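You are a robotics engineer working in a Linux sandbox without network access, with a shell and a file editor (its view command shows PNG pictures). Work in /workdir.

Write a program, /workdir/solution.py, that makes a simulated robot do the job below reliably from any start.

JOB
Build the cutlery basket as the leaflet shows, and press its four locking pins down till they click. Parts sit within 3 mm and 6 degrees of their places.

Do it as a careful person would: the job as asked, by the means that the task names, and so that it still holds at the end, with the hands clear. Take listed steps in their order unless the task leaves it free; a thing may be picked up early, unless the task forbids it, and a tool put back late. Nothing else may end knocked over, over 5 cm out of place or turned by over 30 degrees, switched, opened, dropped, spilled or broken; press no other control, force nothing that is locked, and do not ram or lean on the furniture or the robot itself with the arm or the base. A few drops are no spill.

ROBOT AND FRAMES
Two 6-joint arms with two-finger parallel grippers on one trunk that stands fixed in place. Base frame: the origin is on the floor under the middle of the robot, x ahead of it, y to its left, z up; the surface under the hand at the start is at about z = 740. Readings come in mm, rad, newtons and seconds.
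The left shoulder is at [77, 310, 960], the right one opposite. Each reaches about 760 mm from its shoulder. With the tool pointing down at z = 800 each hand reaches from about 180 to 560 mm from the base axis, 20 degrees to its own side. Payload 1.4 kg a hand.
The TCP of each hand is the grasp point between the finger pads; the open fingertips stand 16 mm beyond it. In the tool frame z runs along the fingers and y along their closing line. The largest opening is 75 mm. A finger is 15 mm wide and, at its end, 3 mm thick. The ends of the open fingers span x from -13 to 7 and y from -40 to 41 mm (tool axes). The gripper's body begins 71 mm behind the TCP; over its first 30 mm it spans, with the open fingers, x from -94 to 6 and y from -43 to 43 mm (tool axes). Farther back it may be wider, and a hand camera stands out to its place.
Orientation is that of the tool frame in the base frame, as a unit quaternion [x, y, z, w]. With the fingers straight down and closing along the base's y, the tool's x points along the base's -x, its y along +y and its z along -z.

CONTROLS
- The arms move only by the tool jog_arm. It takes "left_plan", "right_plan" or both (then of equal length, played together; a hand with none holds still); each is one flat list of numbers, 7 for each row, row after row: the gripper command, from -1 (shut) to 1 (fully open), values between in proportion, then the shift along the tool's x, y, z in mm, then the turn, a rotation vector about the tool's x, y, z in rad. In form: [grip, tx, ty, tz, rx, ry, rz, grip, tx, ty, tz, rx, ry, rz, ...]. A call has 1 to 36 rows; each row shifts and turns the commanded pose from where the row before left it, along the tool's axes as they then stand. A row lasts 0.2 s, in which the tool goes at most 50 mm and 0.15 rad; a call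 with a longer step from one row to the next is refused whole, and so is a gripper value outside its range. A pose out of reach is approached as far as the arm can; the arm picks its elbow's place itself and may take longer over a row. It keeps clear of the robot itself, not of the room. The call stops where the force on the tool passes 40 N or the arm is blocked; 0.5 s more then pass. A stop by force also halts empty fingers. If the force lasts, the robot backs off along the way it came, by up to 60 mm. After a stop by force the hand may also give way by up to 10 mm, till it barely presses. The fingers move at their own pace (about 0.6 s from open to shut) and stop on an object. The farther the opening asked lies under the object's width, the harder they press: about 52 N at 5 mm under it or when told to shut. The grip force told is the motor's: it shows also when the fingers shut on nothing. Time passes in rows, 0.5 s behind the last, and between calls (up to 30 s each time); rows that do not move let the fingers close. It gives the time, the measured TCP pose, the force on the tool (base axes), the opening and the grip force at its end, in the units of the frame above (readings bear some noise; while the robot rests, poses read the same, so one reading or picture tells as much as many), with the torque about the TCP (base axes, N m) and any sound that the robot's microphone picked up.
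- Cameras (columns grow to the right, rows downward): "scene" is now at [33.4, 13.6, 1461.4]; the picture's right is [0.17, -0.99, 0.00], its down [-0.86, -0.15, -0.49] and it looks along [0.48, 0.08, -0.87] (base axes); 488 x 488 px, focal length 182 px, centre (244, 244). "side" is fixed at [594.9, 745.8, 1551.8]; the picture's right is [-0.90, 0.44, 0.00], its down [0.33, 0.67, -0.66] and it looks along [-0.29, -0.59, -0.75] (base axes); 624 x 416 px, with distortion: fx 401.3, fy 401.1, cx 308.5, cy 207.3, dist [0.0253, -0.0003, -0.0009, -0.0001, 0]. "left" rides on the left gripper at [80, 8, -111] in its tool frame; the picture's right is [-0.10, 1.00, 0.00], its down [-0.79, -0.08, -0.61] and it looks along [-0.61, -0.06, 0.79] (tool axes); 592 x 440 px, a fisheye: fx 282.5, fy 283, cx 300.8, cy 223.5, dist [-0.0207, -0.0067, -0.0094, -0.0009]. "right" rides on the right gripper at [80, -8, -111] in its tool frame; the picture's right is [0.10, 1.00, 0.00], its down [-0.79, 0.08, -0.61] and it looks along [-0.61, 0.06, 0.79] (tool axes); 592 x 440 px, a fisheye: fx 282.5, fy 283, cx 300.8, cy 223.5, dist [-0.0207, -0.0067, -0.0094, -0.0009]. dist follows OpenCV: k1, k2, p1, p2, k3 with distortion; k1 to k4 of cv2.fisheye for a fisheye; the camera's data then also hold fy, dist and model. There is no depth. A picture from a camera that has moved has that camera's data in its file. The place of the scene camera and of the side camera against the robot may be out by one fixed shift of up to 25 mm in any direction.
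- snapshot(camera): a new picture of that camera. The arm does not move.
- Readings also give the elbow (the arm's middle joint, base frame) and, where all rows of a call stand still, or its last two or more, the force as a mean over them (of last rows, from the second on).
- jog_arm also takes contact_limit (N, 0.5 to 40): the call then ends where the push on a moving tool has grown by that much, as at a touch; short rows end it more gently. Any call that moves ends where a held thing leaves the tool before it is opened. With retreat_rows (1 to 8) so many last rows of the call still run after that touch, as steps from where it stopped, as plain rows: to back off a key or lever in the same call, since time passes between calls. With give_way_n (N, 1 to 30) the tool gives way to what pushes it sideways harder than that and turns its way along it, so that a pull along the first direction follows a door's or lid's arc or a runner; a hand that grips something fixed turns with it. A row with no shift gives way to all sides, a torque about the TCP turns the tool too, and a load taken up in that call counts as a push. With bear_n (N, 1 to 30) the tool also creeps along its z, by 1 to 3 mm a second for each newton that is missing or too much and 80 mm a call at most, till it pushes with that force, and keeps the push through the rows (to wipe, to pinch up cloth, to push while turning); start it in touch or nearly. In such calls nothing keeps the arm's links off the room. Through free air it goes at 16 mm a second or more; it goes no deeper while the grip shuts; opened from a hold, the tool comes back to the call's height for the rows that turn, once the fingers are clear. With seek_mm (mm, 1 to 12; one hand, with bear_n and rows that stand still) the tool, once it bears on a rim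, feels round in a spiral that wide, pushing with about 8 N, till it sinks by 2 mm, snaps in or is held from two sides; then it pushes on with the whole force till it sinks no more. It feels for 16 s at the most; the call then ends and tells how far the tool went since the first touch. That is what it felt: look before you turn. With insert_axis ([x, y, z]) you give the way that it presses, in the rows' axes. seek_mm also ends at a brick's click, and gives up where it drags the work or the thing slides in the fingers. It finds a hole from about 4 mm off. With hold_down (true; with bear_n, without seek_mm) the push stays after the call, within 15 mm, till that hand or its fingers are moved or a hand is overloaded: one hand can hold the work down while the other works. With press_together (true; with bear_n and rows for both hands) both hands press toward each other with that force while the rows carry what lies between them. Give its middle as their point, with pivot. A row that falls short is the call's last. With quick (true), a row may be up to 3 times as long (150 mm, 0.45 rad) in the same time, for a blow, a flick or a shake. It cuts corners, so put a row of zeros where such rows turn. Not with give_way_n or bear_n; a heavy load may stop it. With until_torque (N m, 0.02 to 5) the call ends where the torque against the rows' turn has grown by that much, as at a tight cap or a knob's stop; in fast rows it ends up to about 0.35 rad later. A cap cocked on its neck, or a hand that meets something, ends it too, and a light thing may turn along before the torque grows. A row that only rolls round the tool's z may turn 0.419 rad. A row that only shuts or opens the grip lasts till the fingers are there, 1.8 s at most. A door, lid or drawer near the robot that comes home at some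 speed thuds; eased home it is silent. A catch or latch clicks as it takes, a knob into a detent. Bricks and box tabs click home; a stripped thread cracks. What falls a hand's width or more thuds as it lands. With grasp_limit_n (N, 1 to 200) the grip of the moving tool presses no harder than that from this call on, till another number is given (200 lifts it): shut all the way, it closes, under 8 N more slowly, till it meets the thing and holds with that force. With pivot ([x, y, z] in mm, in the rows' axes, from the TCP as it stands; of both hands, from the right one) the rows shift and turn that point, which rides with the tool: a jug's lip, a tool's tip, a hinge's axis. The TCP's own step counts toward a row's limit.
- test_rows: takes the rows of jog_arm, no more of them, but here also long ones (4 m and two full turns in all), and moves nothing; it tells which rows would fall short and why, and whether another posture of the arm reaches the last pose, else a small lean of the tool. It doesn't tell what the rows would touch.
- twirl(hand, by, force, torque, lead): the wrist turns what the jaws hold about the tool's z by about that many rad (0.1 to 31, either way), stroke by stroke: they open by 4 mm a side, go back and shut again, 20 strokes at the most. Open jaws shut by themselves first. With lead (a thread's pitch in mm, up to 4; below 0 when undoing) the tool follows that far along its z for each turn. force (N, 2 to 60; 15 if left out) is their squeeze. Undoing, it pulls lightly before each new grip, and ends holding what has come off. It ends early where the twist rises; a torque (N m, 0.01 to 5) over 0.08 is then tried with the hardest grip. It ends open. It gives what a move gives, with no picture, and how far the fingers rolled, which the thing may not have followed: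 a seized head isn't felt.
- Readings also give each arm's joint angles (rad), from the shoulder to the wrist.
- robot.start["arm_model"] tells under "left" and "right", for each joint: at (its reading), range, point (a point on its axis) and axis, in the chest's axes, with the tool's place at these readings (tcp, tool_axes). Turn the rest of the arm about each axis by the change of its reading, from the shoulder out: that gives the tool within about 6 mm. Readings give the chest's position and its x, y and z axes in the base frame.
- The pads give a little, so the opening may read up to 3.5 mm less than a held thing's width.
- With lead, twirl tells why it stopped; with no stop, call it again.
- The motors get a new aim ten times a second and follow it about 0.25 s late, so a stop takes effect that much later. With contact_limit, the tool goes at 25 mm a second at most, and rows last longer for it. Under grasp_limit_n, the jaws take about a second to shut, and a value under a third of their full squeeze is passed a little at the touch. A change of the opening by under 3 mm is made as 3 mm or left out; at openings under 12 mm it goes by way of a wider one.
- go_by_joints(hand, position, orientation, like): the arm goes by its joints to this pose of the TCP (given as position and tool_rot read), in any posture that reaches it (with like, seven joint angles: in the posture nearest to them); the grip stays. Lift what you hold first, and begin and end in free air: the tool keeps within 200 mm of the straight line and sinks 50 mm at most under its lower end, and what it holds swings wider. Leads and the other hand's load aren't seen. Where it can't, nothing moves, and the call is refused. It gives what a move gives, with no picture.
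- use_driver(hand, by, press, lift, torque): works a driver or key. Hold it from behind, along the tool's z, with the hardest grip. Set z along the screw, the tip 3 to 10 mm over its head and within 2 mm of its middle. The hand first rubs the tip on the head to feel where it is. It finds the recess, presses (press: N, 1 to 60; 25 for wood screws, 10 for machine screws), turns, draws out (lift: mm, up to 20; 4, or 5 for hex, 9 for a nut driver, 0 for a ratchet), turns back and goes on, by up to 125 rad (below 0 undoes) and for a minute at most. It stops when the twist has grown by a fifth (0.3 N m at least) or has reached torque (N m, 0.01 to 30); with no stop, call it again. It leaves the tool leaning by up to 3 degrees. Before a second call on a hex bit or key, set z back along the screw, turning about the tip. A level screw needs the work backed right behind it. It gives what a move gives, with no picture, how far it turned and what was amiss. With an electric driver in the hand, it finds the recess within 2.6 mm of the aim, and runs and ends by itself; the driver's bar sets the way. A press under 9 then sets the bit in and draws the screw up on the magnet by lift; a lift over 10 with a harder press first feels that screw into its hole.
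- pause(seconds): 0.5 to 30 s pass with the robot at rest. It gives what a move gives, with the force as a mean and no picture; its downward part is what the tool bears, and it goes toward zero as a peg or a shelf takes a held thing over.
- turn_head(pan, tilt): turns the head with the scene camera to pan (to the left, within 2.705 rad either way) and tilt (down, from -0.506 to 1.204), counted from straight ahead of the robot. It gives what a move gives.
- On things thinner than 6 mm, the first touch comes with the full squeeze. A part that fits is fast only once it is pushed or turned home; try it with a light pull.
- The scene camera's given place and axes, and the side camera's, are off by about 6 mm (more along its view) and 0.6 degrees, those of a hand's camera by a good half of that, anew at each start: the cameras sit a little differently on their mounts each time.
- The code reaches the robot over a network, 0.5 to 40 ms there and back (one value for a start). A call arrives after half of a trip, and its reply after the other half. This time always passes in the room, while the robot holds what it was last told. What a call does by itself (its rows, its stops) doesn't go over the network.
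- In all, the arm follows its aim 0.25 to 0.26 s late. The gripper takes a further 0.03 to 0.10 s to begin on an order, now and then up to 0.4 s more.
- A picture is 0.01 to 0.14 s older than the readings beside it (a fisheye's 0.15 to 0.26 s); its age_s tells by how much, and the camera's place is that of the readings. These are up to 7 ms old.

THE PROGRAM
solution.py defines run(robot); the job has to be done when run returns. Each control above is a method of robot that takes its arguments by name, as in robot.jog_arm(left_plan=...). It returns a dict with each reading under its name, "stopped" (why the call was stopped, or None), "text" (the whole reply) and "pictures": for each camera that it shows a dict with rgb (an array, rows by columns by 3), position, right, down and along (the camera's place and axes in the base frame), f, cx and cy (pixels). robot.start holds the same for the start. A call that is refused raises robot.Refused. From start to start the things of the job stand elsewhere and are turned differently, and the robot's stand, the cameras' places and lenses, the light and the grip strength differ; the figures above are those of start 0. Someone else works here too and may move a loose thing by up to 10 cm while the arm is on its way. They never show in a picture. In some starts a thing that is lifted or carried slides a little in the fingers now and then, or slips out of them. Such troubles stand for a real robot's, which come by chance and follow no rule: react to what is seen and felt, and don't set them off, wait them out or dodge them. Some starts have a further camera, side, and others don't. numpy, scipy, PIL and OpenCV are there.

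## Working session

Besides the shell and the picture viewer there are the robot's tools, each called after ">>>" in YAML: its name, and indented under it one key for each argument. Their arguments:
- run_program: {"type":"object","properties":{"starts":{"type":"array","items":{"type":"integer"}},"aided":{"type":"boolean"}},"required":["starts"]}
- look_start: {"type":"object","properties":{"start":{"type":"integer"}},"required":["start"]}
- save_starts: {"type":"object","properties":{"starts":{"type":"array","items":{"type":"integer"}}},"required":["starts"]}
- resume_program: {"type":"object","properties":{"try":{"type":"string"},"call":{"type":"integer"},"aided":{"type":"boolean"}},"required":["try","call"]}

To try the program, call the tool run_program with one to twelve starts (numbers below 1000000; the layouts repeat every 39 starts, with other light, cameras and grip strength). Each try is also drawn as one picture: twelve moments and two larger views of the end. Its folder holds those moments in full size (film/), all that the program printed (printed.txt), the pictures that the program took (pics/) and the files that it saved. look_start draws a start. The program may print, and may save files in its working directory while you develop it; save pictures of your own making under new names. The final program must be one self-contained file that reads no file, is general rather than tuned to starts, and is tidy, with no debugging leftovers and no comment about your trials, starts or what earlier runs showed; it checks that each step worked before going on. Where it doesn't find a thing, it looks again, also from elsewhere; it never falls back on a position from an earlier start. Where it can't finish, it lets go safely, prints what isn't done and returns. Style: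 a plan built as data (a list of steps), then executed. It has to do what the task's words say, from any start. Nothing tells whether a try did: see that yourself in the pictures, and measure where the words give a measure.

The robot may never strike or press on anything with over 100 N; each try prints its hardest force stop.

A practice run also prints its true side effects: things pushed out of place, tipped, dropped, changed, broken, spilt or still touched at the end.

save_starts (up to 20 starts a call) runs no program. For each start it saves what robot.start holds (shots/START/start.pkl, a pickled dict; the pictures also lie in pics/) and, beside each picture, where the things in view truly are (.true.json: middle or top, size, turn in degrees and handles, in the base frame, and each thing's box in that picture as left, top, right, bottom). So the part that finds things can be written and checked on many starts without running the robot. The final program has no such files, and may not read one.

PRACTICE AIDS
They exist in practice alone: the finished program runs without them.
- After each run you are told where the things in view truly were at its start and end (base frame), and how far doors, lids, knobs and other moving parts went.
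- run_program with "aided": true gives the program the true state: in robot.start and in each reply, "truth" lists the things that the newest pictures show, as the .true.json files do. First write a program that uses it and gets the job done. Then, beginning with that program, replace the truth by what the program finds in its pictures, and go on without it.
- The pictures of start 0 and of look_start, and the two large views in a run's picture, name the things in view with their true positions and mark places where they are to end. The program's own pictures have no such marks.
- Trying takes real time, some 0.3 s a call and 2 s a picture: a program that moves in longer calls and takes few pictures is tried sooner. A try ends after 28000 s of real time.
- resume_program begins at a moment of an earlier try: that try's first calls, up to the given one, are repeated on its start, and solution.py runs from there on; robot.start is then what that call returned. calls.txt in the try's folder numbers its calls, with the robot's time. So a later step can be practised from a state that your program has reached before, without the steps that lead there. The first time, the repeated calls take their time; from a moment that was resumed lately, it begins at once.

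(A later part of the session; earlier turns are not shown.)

View /workdir/pics/side0.png

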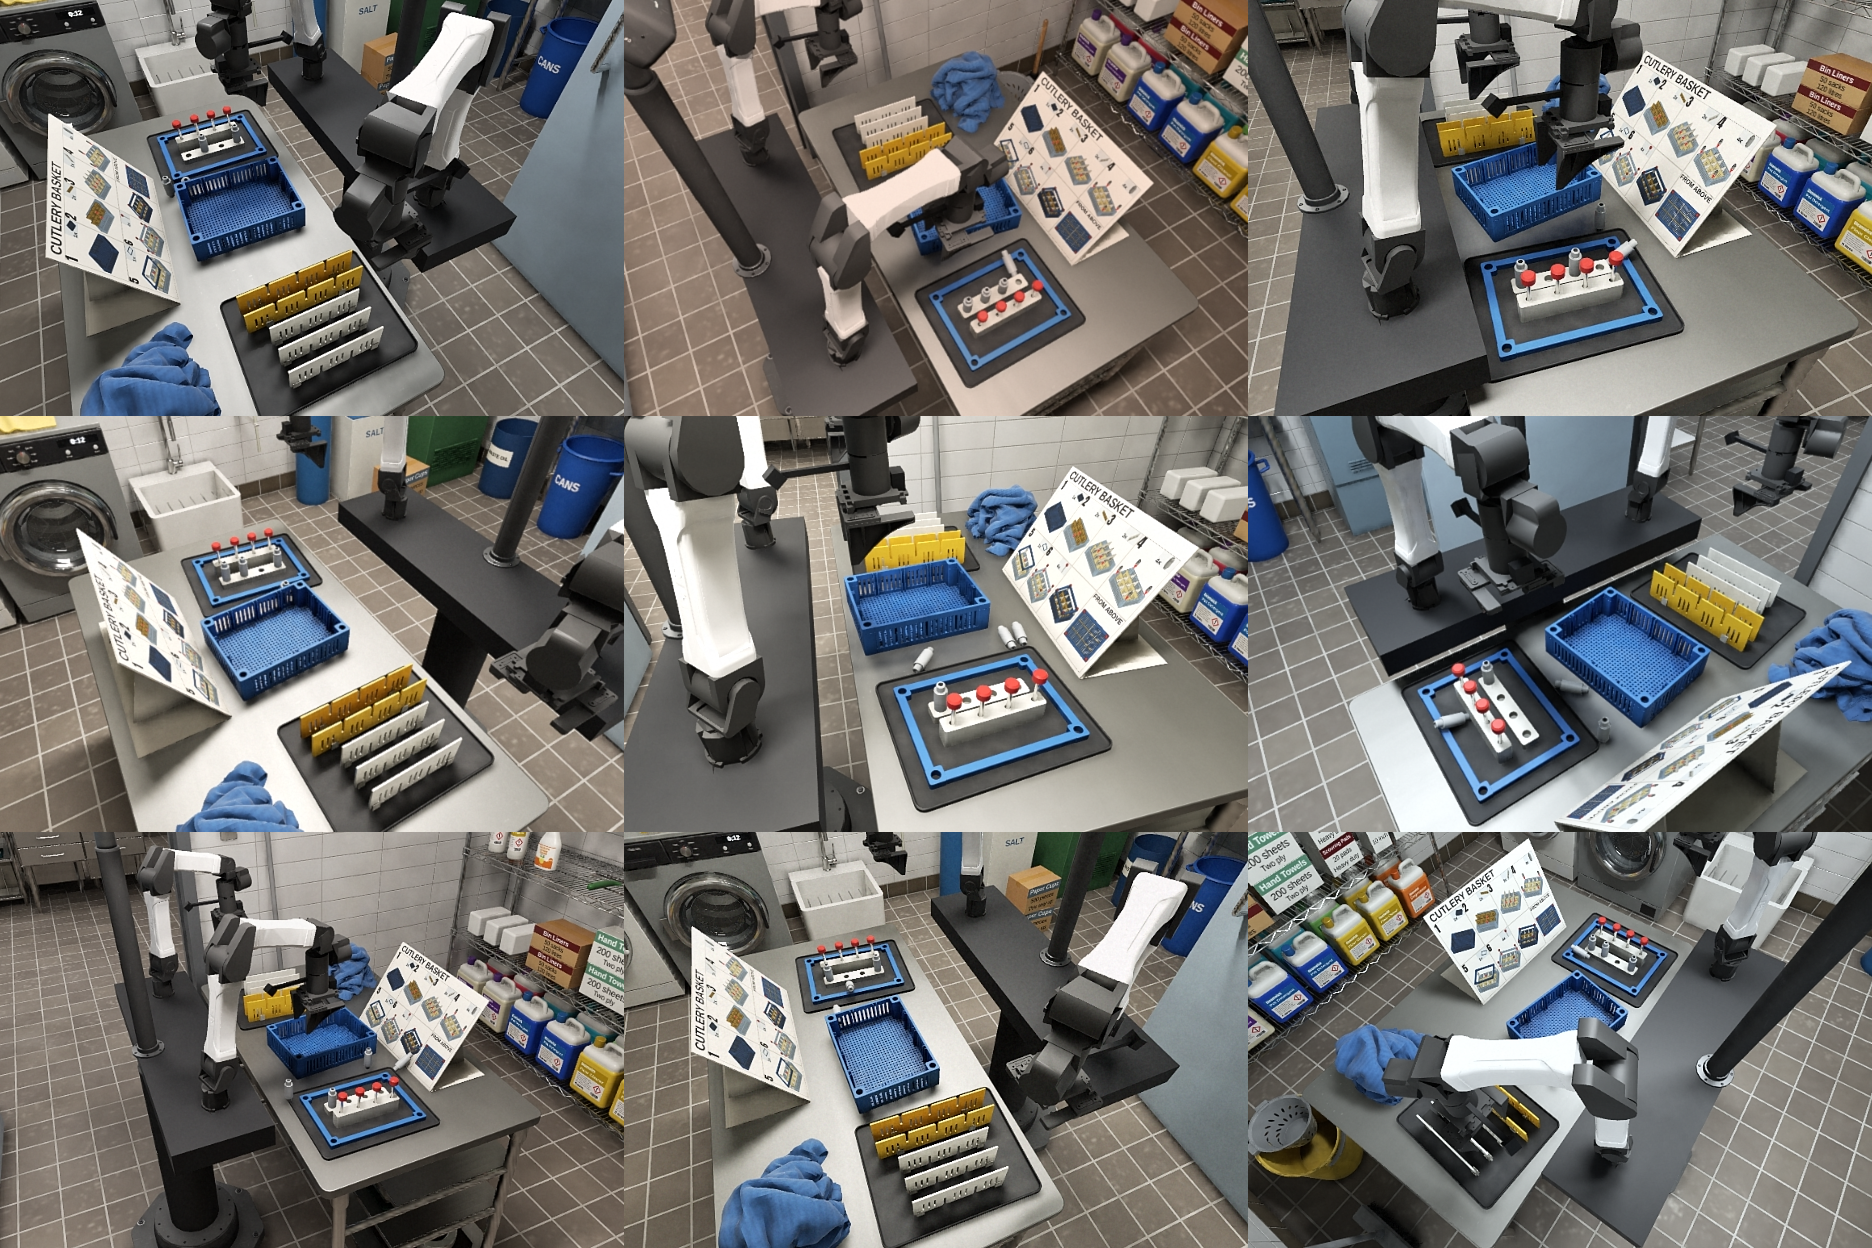

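View /workdir/pics/scene.png

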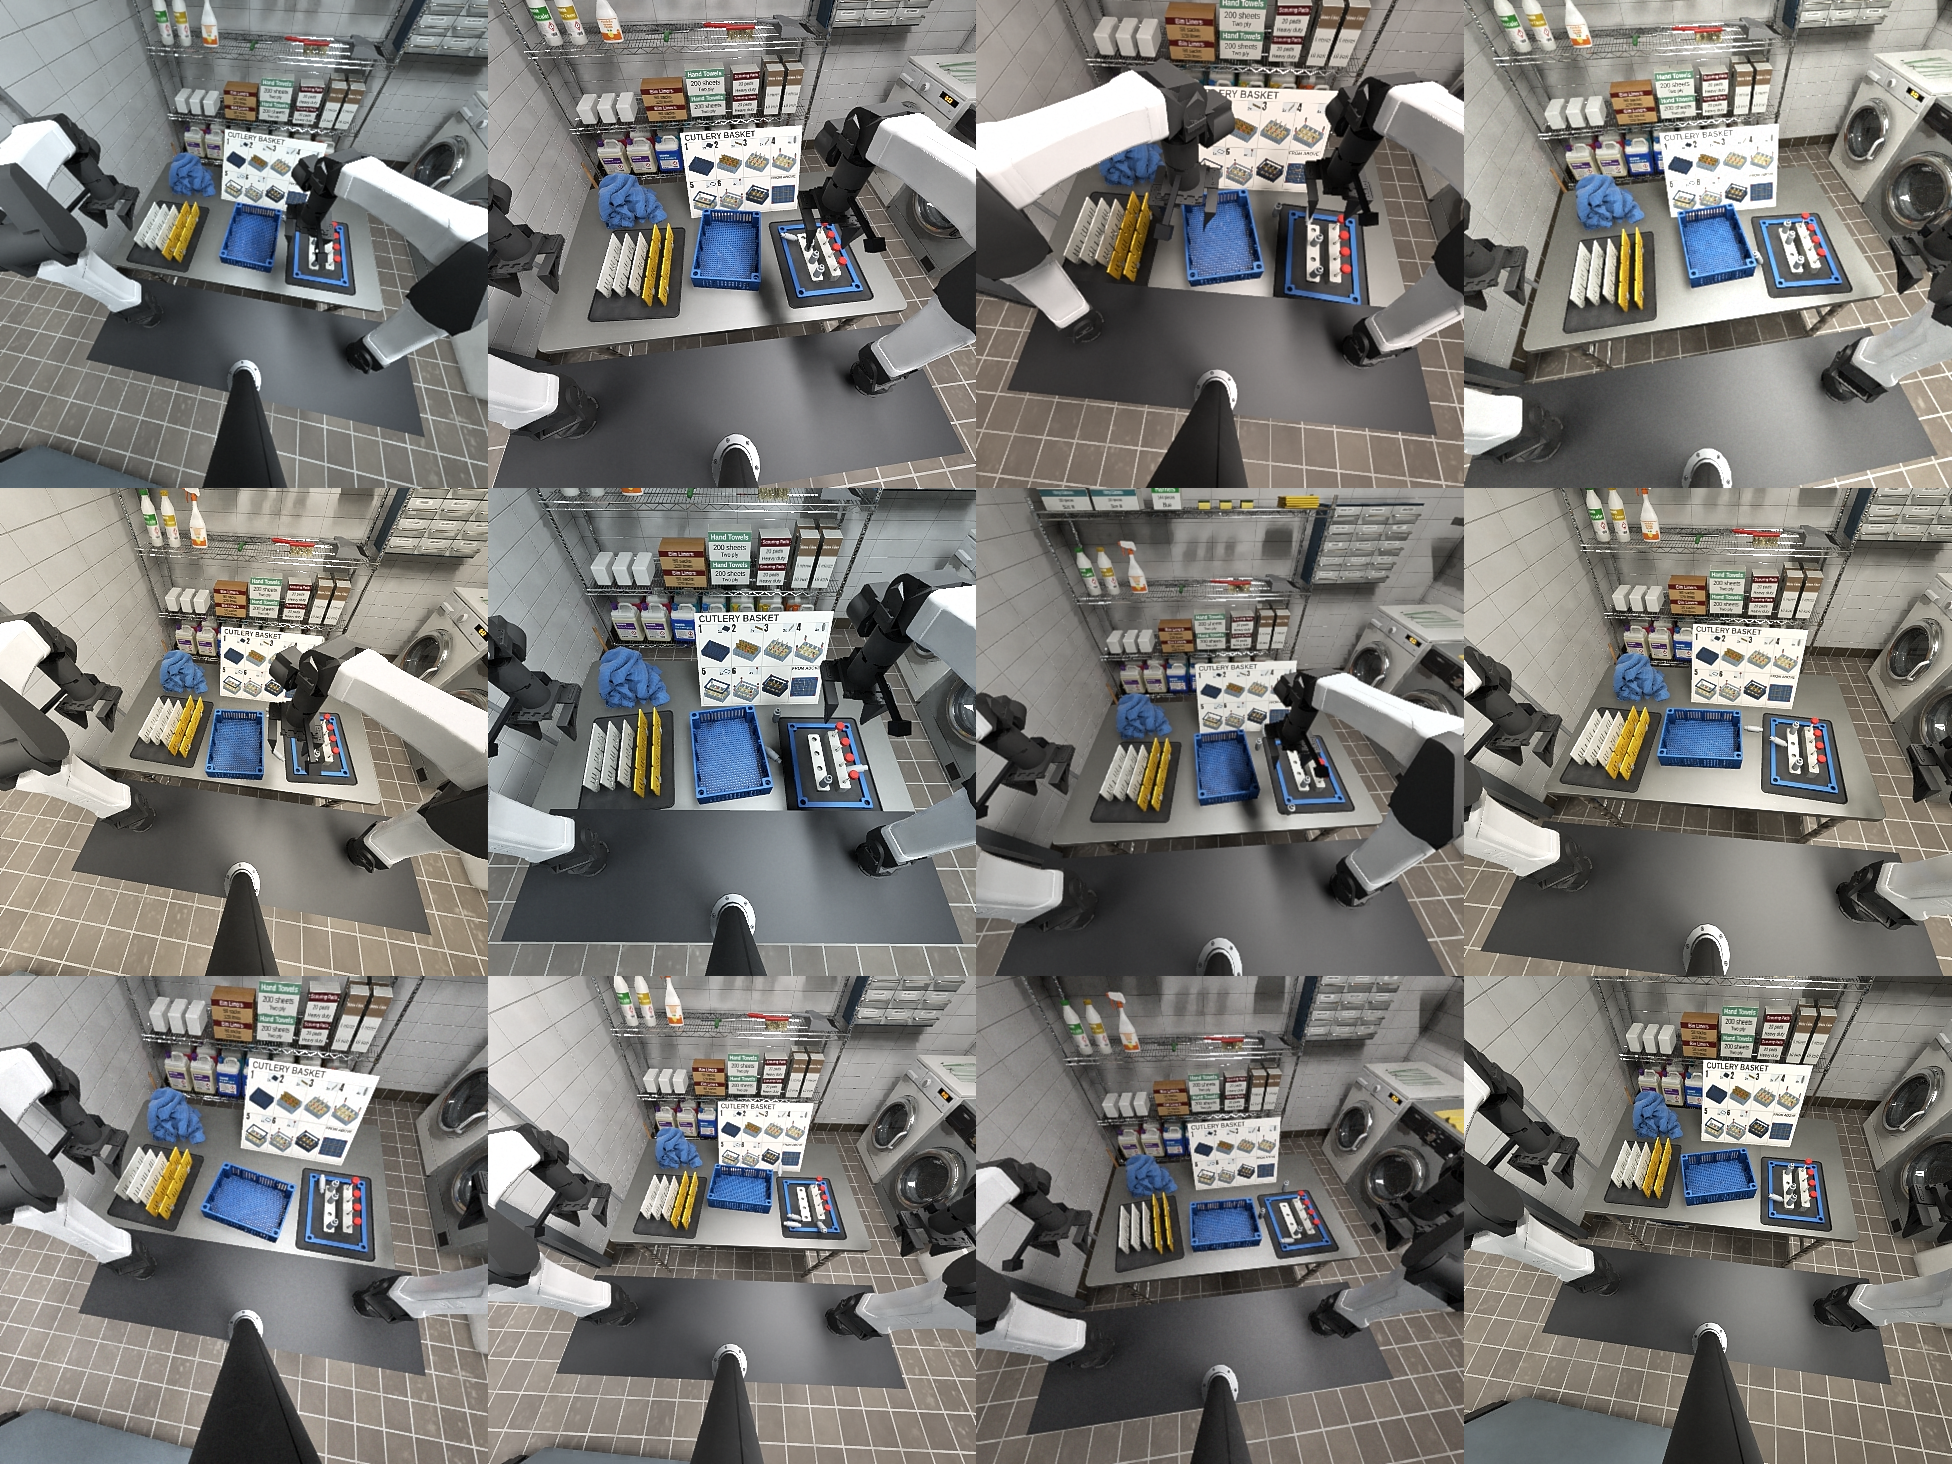

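```bash
cd /workdir; cat > tr2.py <<'E'
import json,glob,sys
import numpy as np
for s in range(39):
    th={}
    for f in glob.glob(f'shots/{s}/pics/*.true.json'):
        for t in json.load(open(f))['things']:
            th[(t['name'],tuple(t['centre']))]=t
    T=list(th.values())
    g=lambda n:[t for t in T if t['name']==n]
    b=g('cutlery basket')[0]; r=g('top rail')[0]; d=sorted(g('short divider'),key=lambda t:t['centre'][1]); L=g('long divider')
    print(s,'B',b['centre'][:2],b['yaw'],'R',r['centre'],r['yaw'],'D',d[0]['centre'][:2],d[0]['yaw'],len(d),len(L),len(g('locking pin')),'cams',len(glob.glob(f'shots/{s}/pics/*.png')))
    a=np.radians(r['yaw']); R=np.array([[np.cos(a),np.sin(a)],[-np.sin(a),np.cos(a)]])
    print('      ',[ (tuple(int(v) for v in R@(np.array(t['centre'][:2])-r['centre'][:2])),int(t['centre'][2]),t['tilt']) for t in g('corner post')], [t['tilt'] for t in g('locking pin')])
E
python3 tr2.py
```

```text
0 B [445.0, 51.0] 177.0 R [435.0, -240.0, 751.0] 0.0 D [412.0, 417.0] -1.0 3 2 4 cams 4
       [((-75, 27), 784, 0), ((112, 156), 780, 36), ((25, 27), 784, 0), ((158, 147), 775, 0)] [2, 2, 2, 2]
1 B [491.0, -43.0] 170.0 R [435.0, -340.0, 751.0] 0.0 D [455.0, 253.0] -3.0 3 2 4 cams 4
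       [((-75, 27), 784, 0), ((-25, 27), 784, 0), ((25, 27), 784, 0), ((82, 79), 765, 116)] [2, 2, 2, 2]
2 B [359.0, 27.0] -168.0 R [333.0, -286.0, 751.0] -5.0 D [336.0, 357.0] -1.0 3 2 4 cams 4
       [((-74, 26), 784, 0), ((120, 150), 775, 0), ((24, 27), 784, 0), ((124, 45), 771, 126)] [2, 2, 2, 2]
3 B [537.0, -112.0] 3.0 R [476.0, -398.0, 751.0] -5.0 D [475.0, 231.0] 0.0 3 2 4 cams 4
       [((-74, 26), 784, 0), ((-43, 151), 782, 25), ((25, 27), 784, 0), ((74, 27), 784, 0)] [2, 2, 2, 2]
4 B [386.0, 82.0] -175.0 R [441.0, -246.0, 751.0] 5.0 D [437.0, 369.0] -2.0 3 2 4 cams 4
       [((-74, 26), 784, 0), ((-60, 163), 751, 90), ((160, 174), 751, 90), ((129, 171), 751, 90)] [2, 2, 2, 2]
5 B [358.0, 14.0] -171.0 R [335.0, -290.0, 751.0] 0.0 D [345.0, 322.0] 8.0 3 2 4 cams 4
       [((-75, 27), 784, 0), ((26, 166), 751, 90), ((-28, -77), 764, 114), ((156, 145), 775, 0)] [2, 2, 2, 2]
6 B [466.0, -46.0] 4.0 R [440.0, -358.0, 751.0] -1.0 D [446.0, 275.0] -4.0 3 2 4 cams 4
       [((-75, 27), 784, 0), ((107, 163), 775, 0), ((200, 118), 766, 52), ((-168, 107), 786, 0)] [2, 2, 2, 2]
7 B [509.0, 66.0] -88.0 R [490.0, -290.0, 751.0] -4.0 D [469.0, 385.0] -3.0 3 2 4 cams 4
       [((-75, 27), 784, 0), ((22, 79), 765, 116), ((78, 170), 751, 90), ((74, 27), 784, 0)] [2, 2, 2, 2]
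8 B [351.0, 47.0] 77.0 R [377.0, -273.0, 751.0] -2.0 D [385.0, 411.0] -6.0 3 2 4 cams 4
       [((-74, 26), 784, 0), ((97, 59), 759, 103), ((25, 26), 784, 0), ((75, 27), 784, 0)] [2, 2, 2, 2]
9 B [601.0, -28.0] -96.0 R [535.0, -340.0, 751.0] 0.0 D [523.0, 286.0] -3.0 3 2 4 cams 4
       [((-126, -25), 772, 121), ((-79, 79), 765, 116), ((-117, 96), 769, 90), ((201, 116), 766, 52)] [2, 2, 2, 2]
10 B [472.0, -76.0] -90.0 R [472.0, -399.0, 751.0] 2.0 D [497.0, 252.0] 7.0 3 2 4 cams 4
       [((-75, 26), 784, 0), ((38, 149), 775, 0), ((183, -10), 775, 0), ((-101, 74), 764, 113)] [2, 2, 2, 2]
11 B [532.0, 37.0] -75.0 R [518.0, -285.0, 751.0] 0.0 D [542.0, 355.0] 1.0 3 2 4 cams 4
       [((-75, 26), 784, 0), ((-25, 27), 784, 0), ((-55, 79), 765, 116), ((75, 27), 784, 0)] [2, 2, 2, 2]
12 B [407.0, 78.0] -87.0 R [381.0, -238.0, 751.0] -1.0 D [378.0, 398.0] -1.0 3 2 4 cams 4
       [((-75, 27), 784, 0), ((-25, 27), 784, 0), ((202, -66), 751, 90), ((202, 131), 763, 59)] [2, 2, 2, 2]
13 B [378.0, 70.0] 176.0 R [335.0, -240.0, 751.0] 0.0 D [323.0, 370.0] -2.0 3 2 4 cams 4
       [((-75, 27), 784, 0), ((-25, 27), 784, 0), ((18, 144), 775, 0), ((85, 168), 751, 90)] [2, 2, 2, 2]
14 B [387.0, -67.0] 3.0 R [378.0, -395.0, 751.0] 6.0 D [369.0, 249.0] 2.0 3 2 4 cams 4
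       [((-74, 26), 784, 0), ((2, 152), 751, 90), ((25, 27), 784, 0), ((203, 97), 763, 60)] [2, 2, 2, 2]
15 B [493.0, 15.0] -1.0 R [486.0, -279.0, 751.0] 0.0 D [496.0, 381.0] -9.0 3 2 4 cams 4
       [((-75, 26), 784, 0), ((-25, 27), 784, 0), ((25, 27), 784, 0), ((201, 117), 766, 54)] [2, 2, 2, 2]
16 B [484.0, -115.0] 157.0 R [494.0, -476.0, 751.0] 3.0 D [508.0, 211.0] 1.0 3 2 4 cams 4
       [((-74, 26), 784, 0), ((-64, 171), 751, 90), ((-23, 180), 775, 0), ((75, 26), 784, 0)] [2, 2, 2, 2]
17 B [405.0, -125.0] -90.0 R [381.0, -446.0, 751.0] 4.0 D [372.0, 169.0] 1.0 3 2 4 cams 4
       [((-74, 26), 784, 0), ((-25, 26), 784, 0), ((131, 153), 782, 21), ((75, 27), 784, 0)] [2, 2, 2, 2]
18 B [565.0, -124.0] 87.0 R [491.0, -468.0, 751.0] 9.0 D [492.0, 210.0] 3.0 3 2 4 cams 4
       [((-74, 27), 784, 0), ((205, 41), 759, 68), ((206, 118), 751, 90), ((75, 26), 784, 0)] [2, 2, 2, 2]
19 B [387.0, 89.0] -174.0 R [318.0, -266.0, 751.0] 2.0 D [328.0, 403.0] 1.0 3 2 4 cams 4
       [((-76, 25), 784, 0), ((183, 92), 775, 0), ((195, 31), 775, 0), ((138, 183), 775, 0)] [2, 3, 2, 0]
20 B [404.0, -81.0] -95.0 R [323.0, -386.0, 751.0] -2.0 D [353.0, 267.0] 4.0 3 2 4 cams 4
       [((-75, 26), 784, 0), ((-25, 27), 784, 0), ((213, 6), 751, 90), ((182, 101), 775, 0)] [3, 2, 2, 2]
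21 B [467.0, -112.0] 169.0 R [433.0, -447.0, 751.0] 1.0 D [450.0, 219.0] 3.0 3 2 4 cams 4
       [((-74, 27), 784, 0), ((43, 148), 775, 0), ((25, 26), 784, 0), ((94, 149), 775, 0)] [2, 2, 2, 2]
22 B [438.0, -66.0] 16.0 R [435.0, -390.0, 751.0] 0.0 D [424.0, 284.0] 1.0 3 2 4 cams 4
       [((-75, 27), 784, 0), ((-25, 27), 784, 0), ((2, 171), 751, 90), ((81, 171), 751, 90)] [2, 2, 2, 2]
23 B [510.0, -54.0] -76.0 R [540.0, -401.0, 751.0] 3.0 D [561.0, 267.0] 1.0 3 2 4 cams 4
       [((-74, 26), 784, 0), ((-24, 26), 784, 0), ((131, 147), 775, 0), ((129, 21), 769, 90)] [2, 2, 2, 2]
24 B [464.0, -16.0] 95.0 R [435.0, -340.0, 751.0] 0.0 D [443.0, 331.0] -1.0 3 2 4 cams 4
       [((-169, 36), 786, 0), ((-39, 155), 781, 28), ((25, 27), 784, 0), ((206, 15), 751, 90)] [2, 2, 2, 2]
25 B [464.0, -55.0] 18.0 R [473.0, -402.0, 751.0] 4.0 D [469.0, 258.0] -1.0 3 2 4 cams 4
       [((-74, 27), 784, 0), ((-24, 26), 784, 0), ((99, 170), 751, 90), ((-19, 169), 751, 90)] [2, 2, 2, 2]
26 B [536.0, 44.0] -89.0 R [535.0, -290.0, 751.0] 0.0 D [547.0, 359.0] -7.0 3 2 4 cams 4
       [((-75, 27), 784, 0), ((-25, 27), 784, 0), ((40, 165), 768, 48), ((-10, 144), 775, 0)] [2, 2, 2, 2]
27 B [462.0, 34.0] 7.0 R [491.0, -293.0, 751.0] 10.0 D [495.0, 363.0] -1.0 3 2 4 cams 4
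       [((-75, 25), 784, 0), ((-40, 146), 775, 0), ((24, 27), 784, 0), ((74, 27), 784, 0)] [2, 2, 2, 2]
28 B [509.0, -43.0] -84.0 R [492.0, -360.0, 751.0] -4.0 D [489.0, 320.0] -12.0 3 2 4 cams 4
       [((-74, 26), 784, 0), ((-176, 174), 751, 90), ((169, -55), 786, 0), ((75, 26), 784, 0)] [2, 2, 2, 2]
29 B [391.0, 108.0] 173.0 R [321.0, -292.0, 751.0] 0.0 D [359.0, 389.0] -1.0 3 2 4 cams 4
       [((-75, 27), 784, 0), ((101, 173), 751, 90), ((136, 133), 786, 0), ((207, 17), 751, 90)] [2, 2, 2, 2]
30 B [530.0, 90.0] -84.0 R [497.0, -236.0, 751.0] 2.0 D [488.0, 424.0] 5.0 3 2 4 cams 4
       [((-75, 26), 784, 0), ((-65, 170), 751, 90), ((84, 160), 776, 41), ((74, 26), 784, 0)] [2, 2, 2, 2]
31 B [357.0, -19.0] 91.0 R [388.0, -344.0, 751.0] 1.0 D [397.0, 312.0] -7.0 3 2 4 cams 4
       [((-74, 26), 784, 0), ((-24, 26), 784, 0), ((-19, 78), 765, 116), ((195, -18), 751, 90)] [2, 2, 2, 2]
32 B [388.0, 33.0] 92.0 R [426.0, -294.0, 751.0] 5.0 D [442.0, 357.0] 6.0 3 2 4 cams 4
       [((-74, 26), 784, 0), ((-86, 149), 775, 0), ((205, 59), 758, 71), ((204, 11), 758, 71)] [2, 2, 2, 2]
33 B [395.0, -1.0] -87.0 R [383.0, -327.0, 751.0] -10.0 D [387.0, 352.0] -7.0 3 2 4 cams 4
       [((-75, 27), 784, 0), ((-26, 26), 784, 0), ((24, 27), 784, 0), ((183, 49), 775, 0)] [2, 2, 2, 2]
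34 B [491.0, -58.0] -93.0 R [493.0, -379.0, 751.0] 1.0 D [482.0, 256.0] -5.0 3 2 4 cams 4
       [((-74, 26), 784, 0), ((-126, 118), 755, 90), ((25, 27), 784, 0), ((204, 74), 759, 67)] [2, 2, 2, 2]
35 B [572.0, -105.0] 87.0 R [470.0, -430.0, 751.0] -3.0 D [490.0, 214.0] 1.0 3 2 4 cams 4
       [((-75, 27), 784, 0), ((-25, 26), 784, 0), ((24, 27), 784, 0), ((183, 24), 775, 0)] [0, 2, 0, 2]
36 B [361.0, -1.0] -16.0 R [367.0, -335.0, 751.0] 2.0 D [393.0, 295.0] -1.0 3 2 4 cams 4
       [((-75, 27), 784, 0), ((-47, 170), 751, 90), ((44, 163), 751, 90), ((19, 79), 765, 115)] [2, 2, 2, 2]
37 B [498.0, -62.0] -82.0 R [485.0, -390.0, 751.0] 0.0 D [489.0, 259.0] -6.0 3 2 4 cams 4
       [((-75, 27), 784, 0), ((-92, 60), 759, 101), ((175, 142), 775, 0), ((71, 157), 751, 90)] [2, 2, 2, 2]
38 B [386.0, -84.0] -76.0 R [373.0, -431.0, 751.0] 0.0 D [402.0, 269.0] 5.0 3 2 4 cams 4
       [((-75, 27), 784, 0), ((-25, 27), 784, 0), ((25, 27), 784, 0), ((75, 26), 784, 0)] [3, 0, 2, 0]
```

```bash
cd /workdir; python3 -c "
import cv2,numpy as np
a=cv2.imread('shots/4/pics/000_side.png')[30:280,370:600]
b=cv2.imread('shots/5/pics/000_scene.png')[110:230,195:350]
a=cv2.resize(a,None,fx=4,fy=4,interpolation=cv2.INTER_CUBIC); b=cv2.resize(b,None,fx=6,fy=6,interpolation=cv2.INTER_CUBIC)
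o=np.zeros((1000,a.shape[1]+b.shape[1],3),np.uint8); o[:,:a.shape[1]]=a; o[:b.shape[0],a.shape[1]:]=b
cv2.imwrite('pics/a.png',o)
ims=[cv2.imread(f'shots/{s}/pics/000_{c}.png') for s,c in [(0,'right'),(1,'right'),(2,'left'),(2,'right'),(4,'right'),(6,'right')]]
print([i.shape for i in ims])
cv2.imwrite(f'pics/b.png',np.vstack([np.hstack(ims[i*3:i*3+3]) for i in range(2)]))
import json
for s in range(39):
  print(s,[ (c,round(j['f']),round(j['cx']),round(j['cy'])) for c in ['scene','left','right','side'] for j in [json.load(open(f'shots/{s}/pics/000_{c}.json'))]], json.load(open(f'shots/{s}/pics/000_scene.json'))['position'])
"
```

```text
[(440, 592, 3), (440, 592, 3), (440, 592, 3), (440, 592, 3), (440, 592, 3), (440, 592, 3)]
0 [('scene', 182, 244, 244), ('left', 282, 301, 224), ('right', 282, 301, 224), ('side', 401, 308, 207)] [33.4, 13.6, 1461.4]
1 [('scene', 238, 244, 244), ('left', 282, 301, 224), ('right', 282, 301, 224), ('side', 503, 308, 207)] [42.6, -10.4, 1469.7]
2 [('scene', 245, 244, 244), ('left', 282, 301, 224), ('right', 282, 301, 224), ('side', 423, 308, 207)] [27.2, 5.9, 1455.8]
3 [('scene', 251, 244, 244), ('left', 282, 301, 224), ('right', 282, 301, 224), ('side', 437, 308, 207)] [44.0, -13.9, 1471.8]
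4 [('scene', 186, 244, 244), ('left', 282, 301, 224), ('right', 282, 301, 224), ('side', 428, 308, 207)] [38.0, 11.0, 1465.3]
5 [('scene', 243, 244, 244), ('left', 282, 301, 224), ('right', 282, 301, 224), ('side', 457, 308, 207)] [37.3, 0.5, 1463.9]
6 [('scene', 204, 244, 244), ('left', 282, 301, 224), ('right', 282, 301, 224), ('side', 553, 308, 207)] [51.1, -5.8, 1479.1]
7 [('scene', 228, 244, 244), ('left', 282, 301, 224), ('right', 282, 301, 224), ('side', 387, 308, 207)] [44.3, 7.6, 1471.1]
8 [('scene', 205, 244, 244), ('left', 282, 301, 224), ('right', 282, 301, 224), ('side', 370, 308, 207)] [20.6, 9.8, 1451.6]
9 [('scene', 183, 244, 244), ('left', 282, 301, 224), ('right', 282, 301, 224), ('side', 553, 308, 207)] [35.6, 3.6, 1462.4]
10 [('scene', 190, 244, 244), ('left', 282, 301, 224), ('right', 282, 301, 224), ('side', 393, 308, 207)] [39.8, -10.1, 1466.9]
11 [('scene', 193, 244, 244), ('left', 282, 301, 224), ('right', 282, 301, 224), ('side', 397, 308, 207)] [26.9, 8.9, 1455.8]
12 [('scene', 217, 244, 244), ('left', 282, 301, 224), ('right', 282, 301, 224), ('side', 464, 308, 207)] [32.2, 15.4, 1460.7]
13 [('scene', 205, 244, 244), ('left', 282, 301, 224), ('right', 282, 301, 224), ('side', 553, 308, 207)] [28.0, 10.5, 1456.7]
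14 [('scene', 193, 244, 244), ('left', 282, 301, 224), ('right', 282, 301, 224), ('side', 541, 308, 207)] [41.8, -18.0, 1470.1]
15 [('scene', 189, 244, 244), ('left', 282, 301, 224), ('right', 282, 301, 224), ('side', 432, 308, 207)] [23.3, 4.9, 1453.0]
16 [('scene', 195, 244, 244), ('left', 282, 301, 224), ('right', 282, 301, 224), ('side', 340, 308, 207)] [48.9, -21.8, 1479.2]
17 [('scene', 194, 244, 244), ('left', 282, 301, 224), ('right', 282, 301, 224), ('side', 441, 308, 207)] [29.2, -22.0, 1459.6]
18 [('scene', 219, 244, 244), ('left', 282, 301, 224), ('right', 282, 301, 224), ('side', 362, 308, 207)] [29.1, -18.8, 1459.0]
19 [('scene', 216, 244, 244), ('left', 282, 301, 224), ('right', 282, 301, 224), ('side', 553, 308, 207)] [26.9, 10.9, 1456.0]
20 [('scene', 195, 244, 244), ('left', 282, 301, 224), ('right', 282, 301, 224), ('side', 553, 308, 207)] [32.6, -13.3, 1460.8]
21 [('scene', 216, 244, 244), ('left', 282, 301, 224), ('right', 282, 301, 224), ('side', 405, 308, 207)] [37.6, -19.1, 1466.2]
22 [('scene', 226, 244, 244), ('left', 282, 301, 224), ('right', 282, 301, 224), ('side', 375, 308, 207)] [29.9, -7.6, 1458.0]
23 [('scene', 235, 244, 244), ('left', 282, 301, 224), ('right', 282, 301, 224), ('side', 367, 308, 207)] [28.9, -10.9, 1457.5]
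24 [('scene', 198, 244, 244), ('left', 282, 301, 224), ('right', 282, 301, 224), ('side', 436, 308, 207)] [23.9, -2.1, 1453.3]
25 [('scene', 190, 244, 244), ('left', 282, 301, 224), ('right', 282, 301, 224), ('side', 408, 308, 207)] [40.9, -17.0, 1469.1]
26 [('scene', 194, 244, 244), ('left', 282, 301, 224), ('right', 282, 301, 224), ('side', 553, 308, 207)] [45.3, 2.1, 1472.0]
27 [('scene', 189, 244, 244), ('left', 282, 301, 224), ('right', 282, 301, 224), ('side', 390, 308, 207)] [37.0, 2.0, 1463.7]
28 [('scene', 224, 244, 244), ('left', 282, 301, 224), ('right', 282, 301, 224), ('side', 553, 308, 207)] [37.0, -4.2, 1463.8]
29 [('scene', 206, 244, 244), ('left', 282, 301, 224), ('right', 282, 301, 224), ('side', 553, 308, 207)] [28.1, 6.6, 1456.5]
30 [('scene', 184, 244, 244), ('left', 282, 301, 224), ('right', 282, 301, 224), ('side', 336, 308, 207)] [53.9, 9.3, 1483.0]
31 [('scene', 212, 244, 244), ('left', 282, 301, 224), ('right', 282, 301, 224), ('side', 514, 308, 207)] [31.3, -2.2, 1458.8]
32 [('scene', 187, 244, 244), ('left', 282, 301, 224), ('right', 282, 301, 224), ('side', 553, 308, 207)] [33.8, 6.8, 1461.1]
33 [('scene', 207, 244, 244), ('left', 282, 301, 224), ('right', 282, 301, 224), ('side', 553, 308, 207)] [22.0, 1.9, 1452.0]
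34 [('scene', 184, 244, 244), ('left', 282, 301, 224), ('right', 282, 301, 224), ('side', 437, 308, 207)] [29.9, -6.6, 1457.9]
35 [('scene', 202, 244, 244), ('left', 282, 301, 224), ('right', 282, 301, 224), ('side', 553, 308, 207)] [48.0, -22.1, 1478.1]
36 [('scene', 241, 244, 244), ('left', 282, 301, 224), ('right', 282, 301, 224), ('side', 553, 308, 207)] [21.0, -3.9, 1451.4]
37 [('scene', 243, 244, 244), ('left', 282, 301, 224), ('right', 282, 301, 224), ('side', 428, 308, 207)] [36.8, -10.4, 1464.1]
38 [('scene', 248, 244, 244), ('left', 282, 301, 224), ('right', 282, 301, 224), ('side', 553, 308, 207)] [38.3, -13.4, 1465.9]
```

View /workdir/pics/a.png

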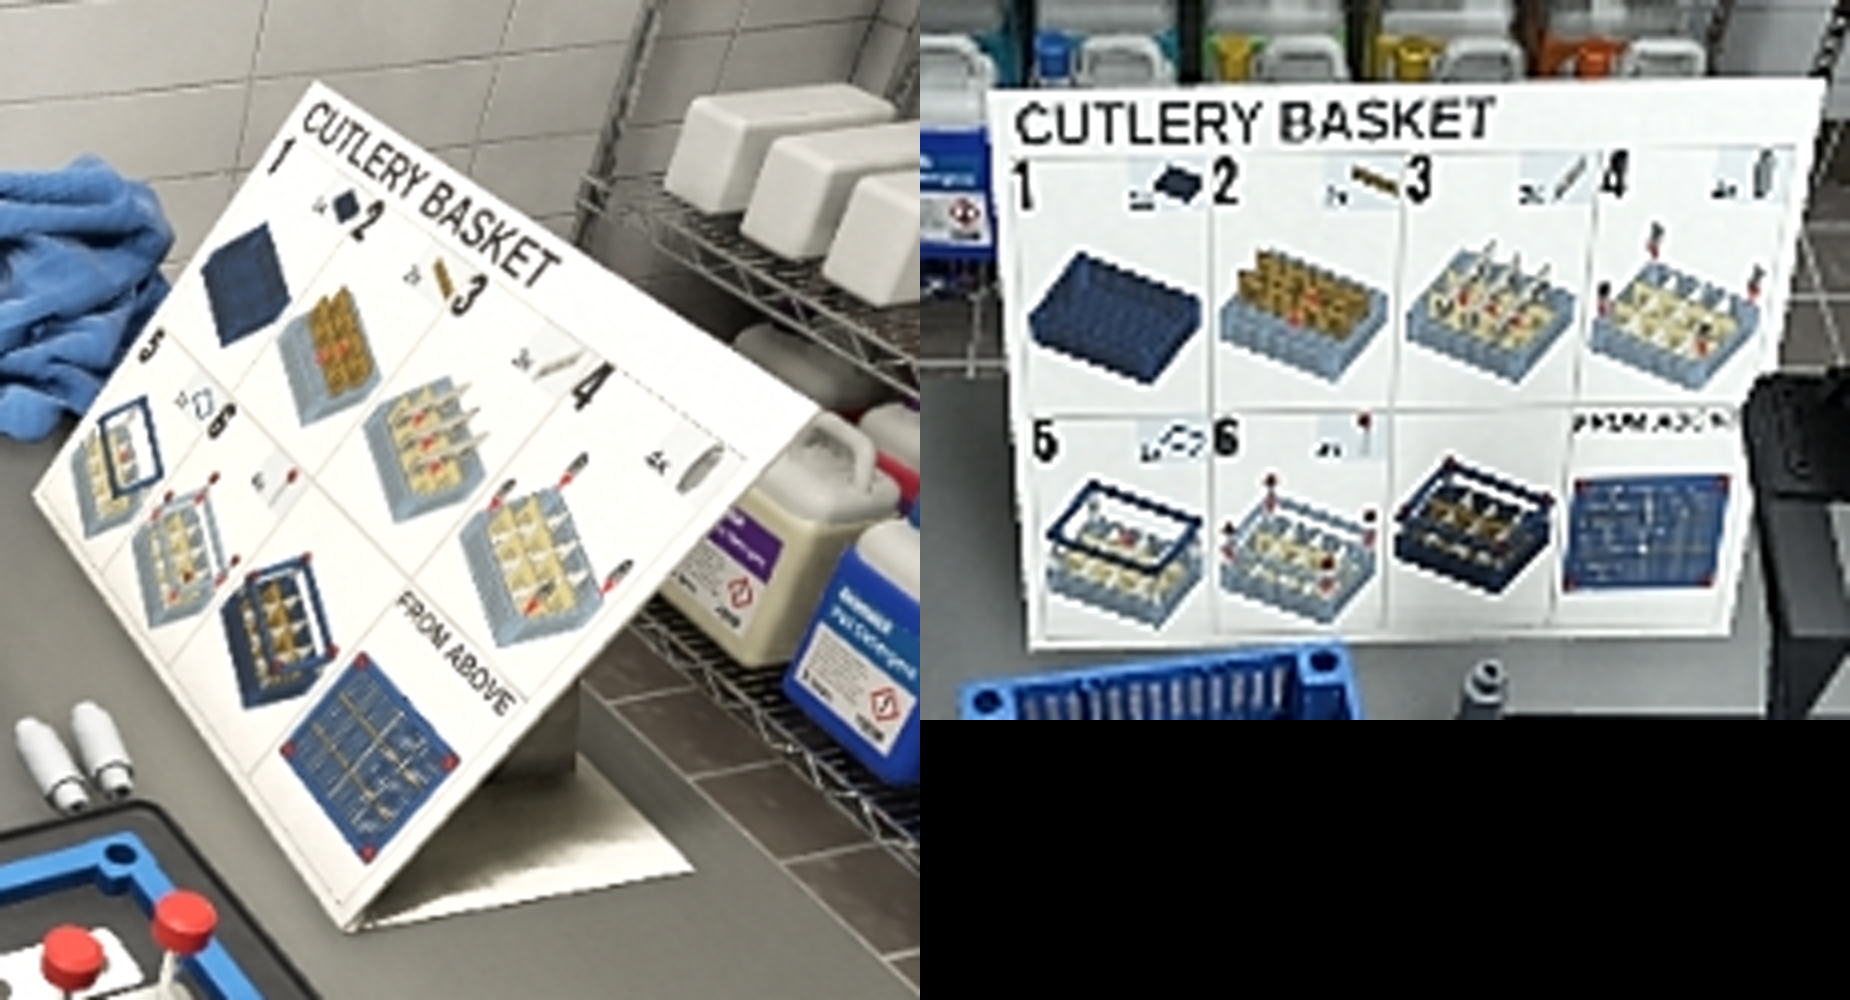

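View /workdir/pics/b.png

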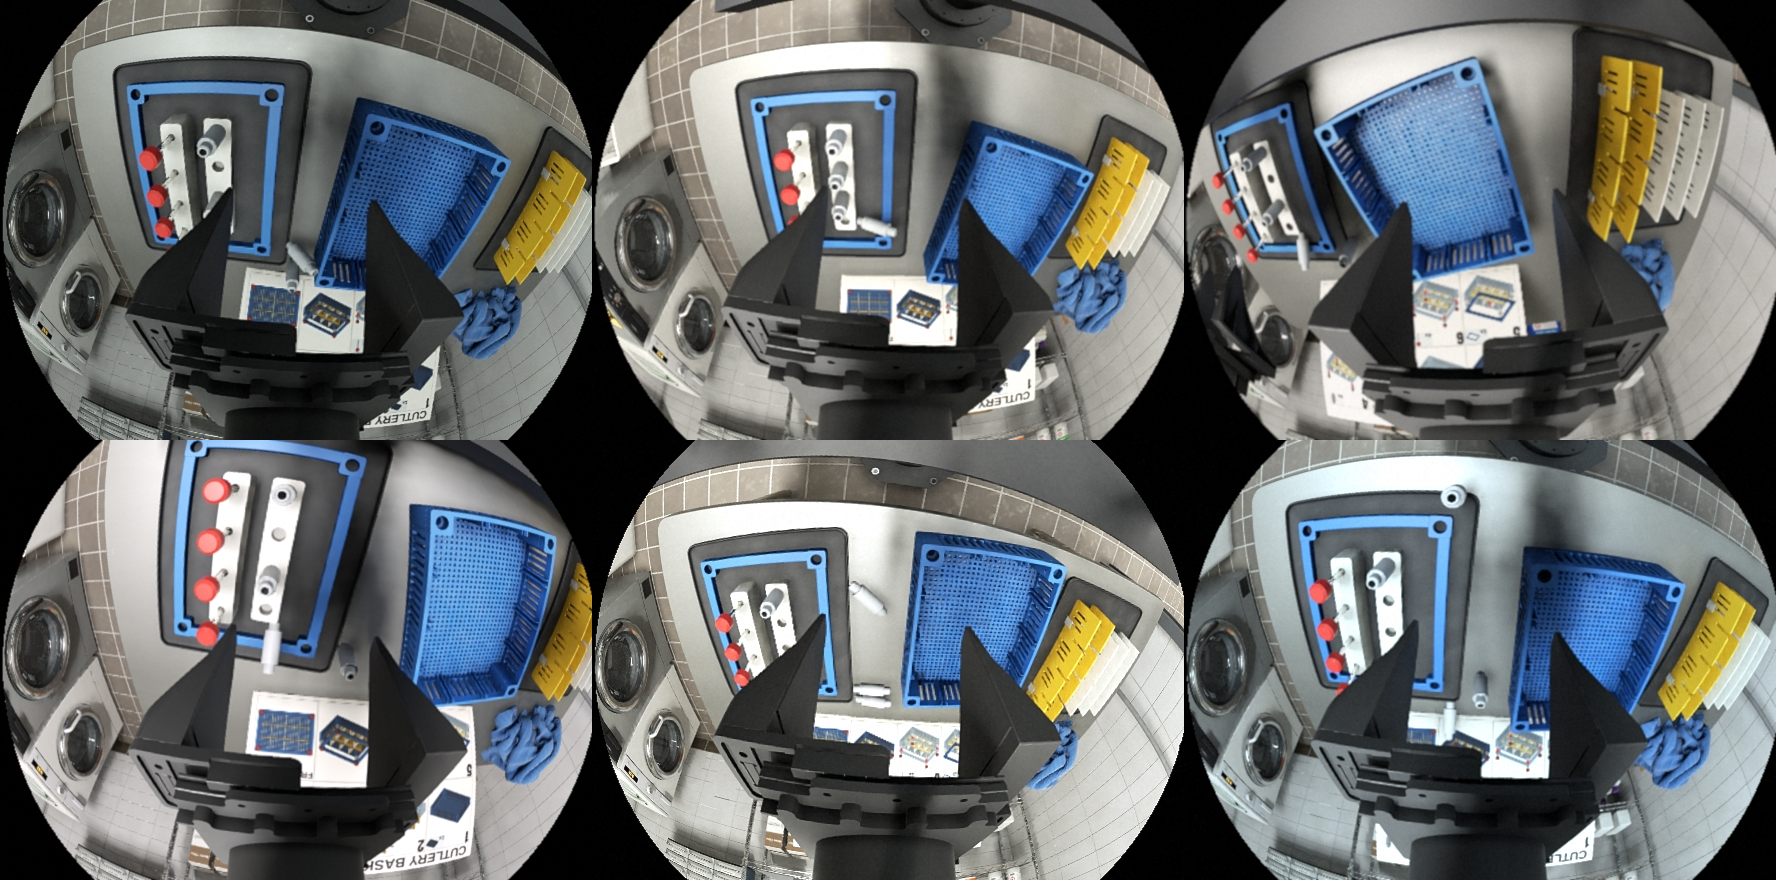

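```bash
mkdir -p /workdir/dev; cd /workdir; cat > dev/ex0.py <<'E'
import numpy as np, pickle, os, time
from scipy.spatial.transform import Rotation as Rot
LOG=[]
class Arm:
    def __init__(s,robot,name):
        s.r=robot; s.n=name; s.last=robot.start
        s.p,s.R=s.meas(); s.g=1.0
    def meas(s):
        return np.array(s.last[s.n+'_position'],float),Rot.from_quat(s.last[s.n+'_tool_rot']).as_matrix()
    def rows(s,p,R,step=40,ang=0.12):
        d=p-s.p; rv=Rot.from_matrix(s.R.T@R).as_rotvec()
        n=int(max(1,np.ceil(np.linalg.norm(d)/step),np.ceil(np.linalg.norm(rv)/ang)))
        out=[];Rc=s.R.copy()
        for i in range(n):
            out+= [s.g,*(Rc.T@d/n),*(rv/n)]
            Rc=Rc@Rot.from_rotvec(rv/n).as_matrix()
        return [float(v) for v in out]
    def go(s,p,R,tag='',**k):
        p=np.array(p,float)
        rows=s.rows(p,R)
        s.last=s.r.jog_arm(**{s.n+'_plan':rows},**k)
        s.p,s.R=p,R
        s.show(tag)
    def show(s,tag):
        pm,Rm=s.meas()
        print(tag,s.n,'t',s.last['t'],'cmd',s.p.round(1),'err',(pm-s.p).round(1),np.degrees(Rot.from_matrix(Rm@s.R.T).as_rotvec()).round(2),'F',s.last[s.n+'_contact_force'],'q',s.last[s.n+'_joint angles'],s.last['stopped'],list(s.last.get('pictures',{})))
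    def snap(s,tag):
        o=s.r.snapshot(camera=s.n); LOG.append((tag,s.n,o,s.last)); return o
def down(yaw=0,pitch=0,roll=0):
    return (Rot.from_euler('z',yaw,degrees=True)*Rot.from_euler('y',-pitch,degrees=True)*Rot.from_euler('x',roll,degrees=True)).as_matrix()@np.diag([-1.,1,-1])
def run(robot):
    print(os.getcwd(), os.listdir('.'))
    print(robot.start['truth'])
    R=Arm(robot,'right'); L=Arm(robot,'left')
    R.go([312,-112,975],down(),'stay'); print(R.last['text']); print(R.last.keys())
    o=R.snap('a'); print(o['text']); print(o.keys())
    R.go([312,-112,975],down(),'stay')
    R.go([400,-112,975],down(),'x')
    R.go([400,-112,975],down(),'stay')
    R.go([400,-112,975],down(),'stay')
    R.go([560,0,960],down(10,50),'leaf'); R.snap('leaf')
    R.go([580,-50,900],down(10,50),'leaf'); R.snap('leaf')
    R.go([580,80,920],down(20,50),'leaf'); R.snap('leaf')
    R.go([500,50,900],down(0,0),'b'); R.snap('b')
    R.go([450,50,850],down(0,0),'b'); R.snap('b')
    R.go([380,20,850],down(0,0),'b'); R.snap('b')
    R.go([445,50,850],down(90,0),'b'); R.snap('b')
    R.go([400,-30,850],down(90,0),'b'); R.snap('b')
    R.go([430,-200,900],down(0,0),'r'); R.snap('r')
    R.go([430,-240,880],down(0,0),'r'); R.snap('r')
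    R.go([430,-240,880],down(-80,0),'r'); R.snap('r')
    R.go([430,-200,880],down(80,0),'r'); R.snap('r')
    R.go([350,-250,1000],down(0,0),'r')
    L.go([420,400,900],down(0,0),'d'); L.snap('d')
    L.go([410,340,870],down(80,0),'d'); L.snap('d')
    L.go([410,330,870],down(80,25),'d'); L.snap('d')
    L.go([410,500,870],down(-80,0),'d'); L.snap('d')
    L.go([410,500,870],down(-80,25),'d'); L.snap('d')
    pickle.dump(LOG,open('log.pkl','wb'))
E
cp dev/ex0.py solution.py
```

```text
(no output)
```

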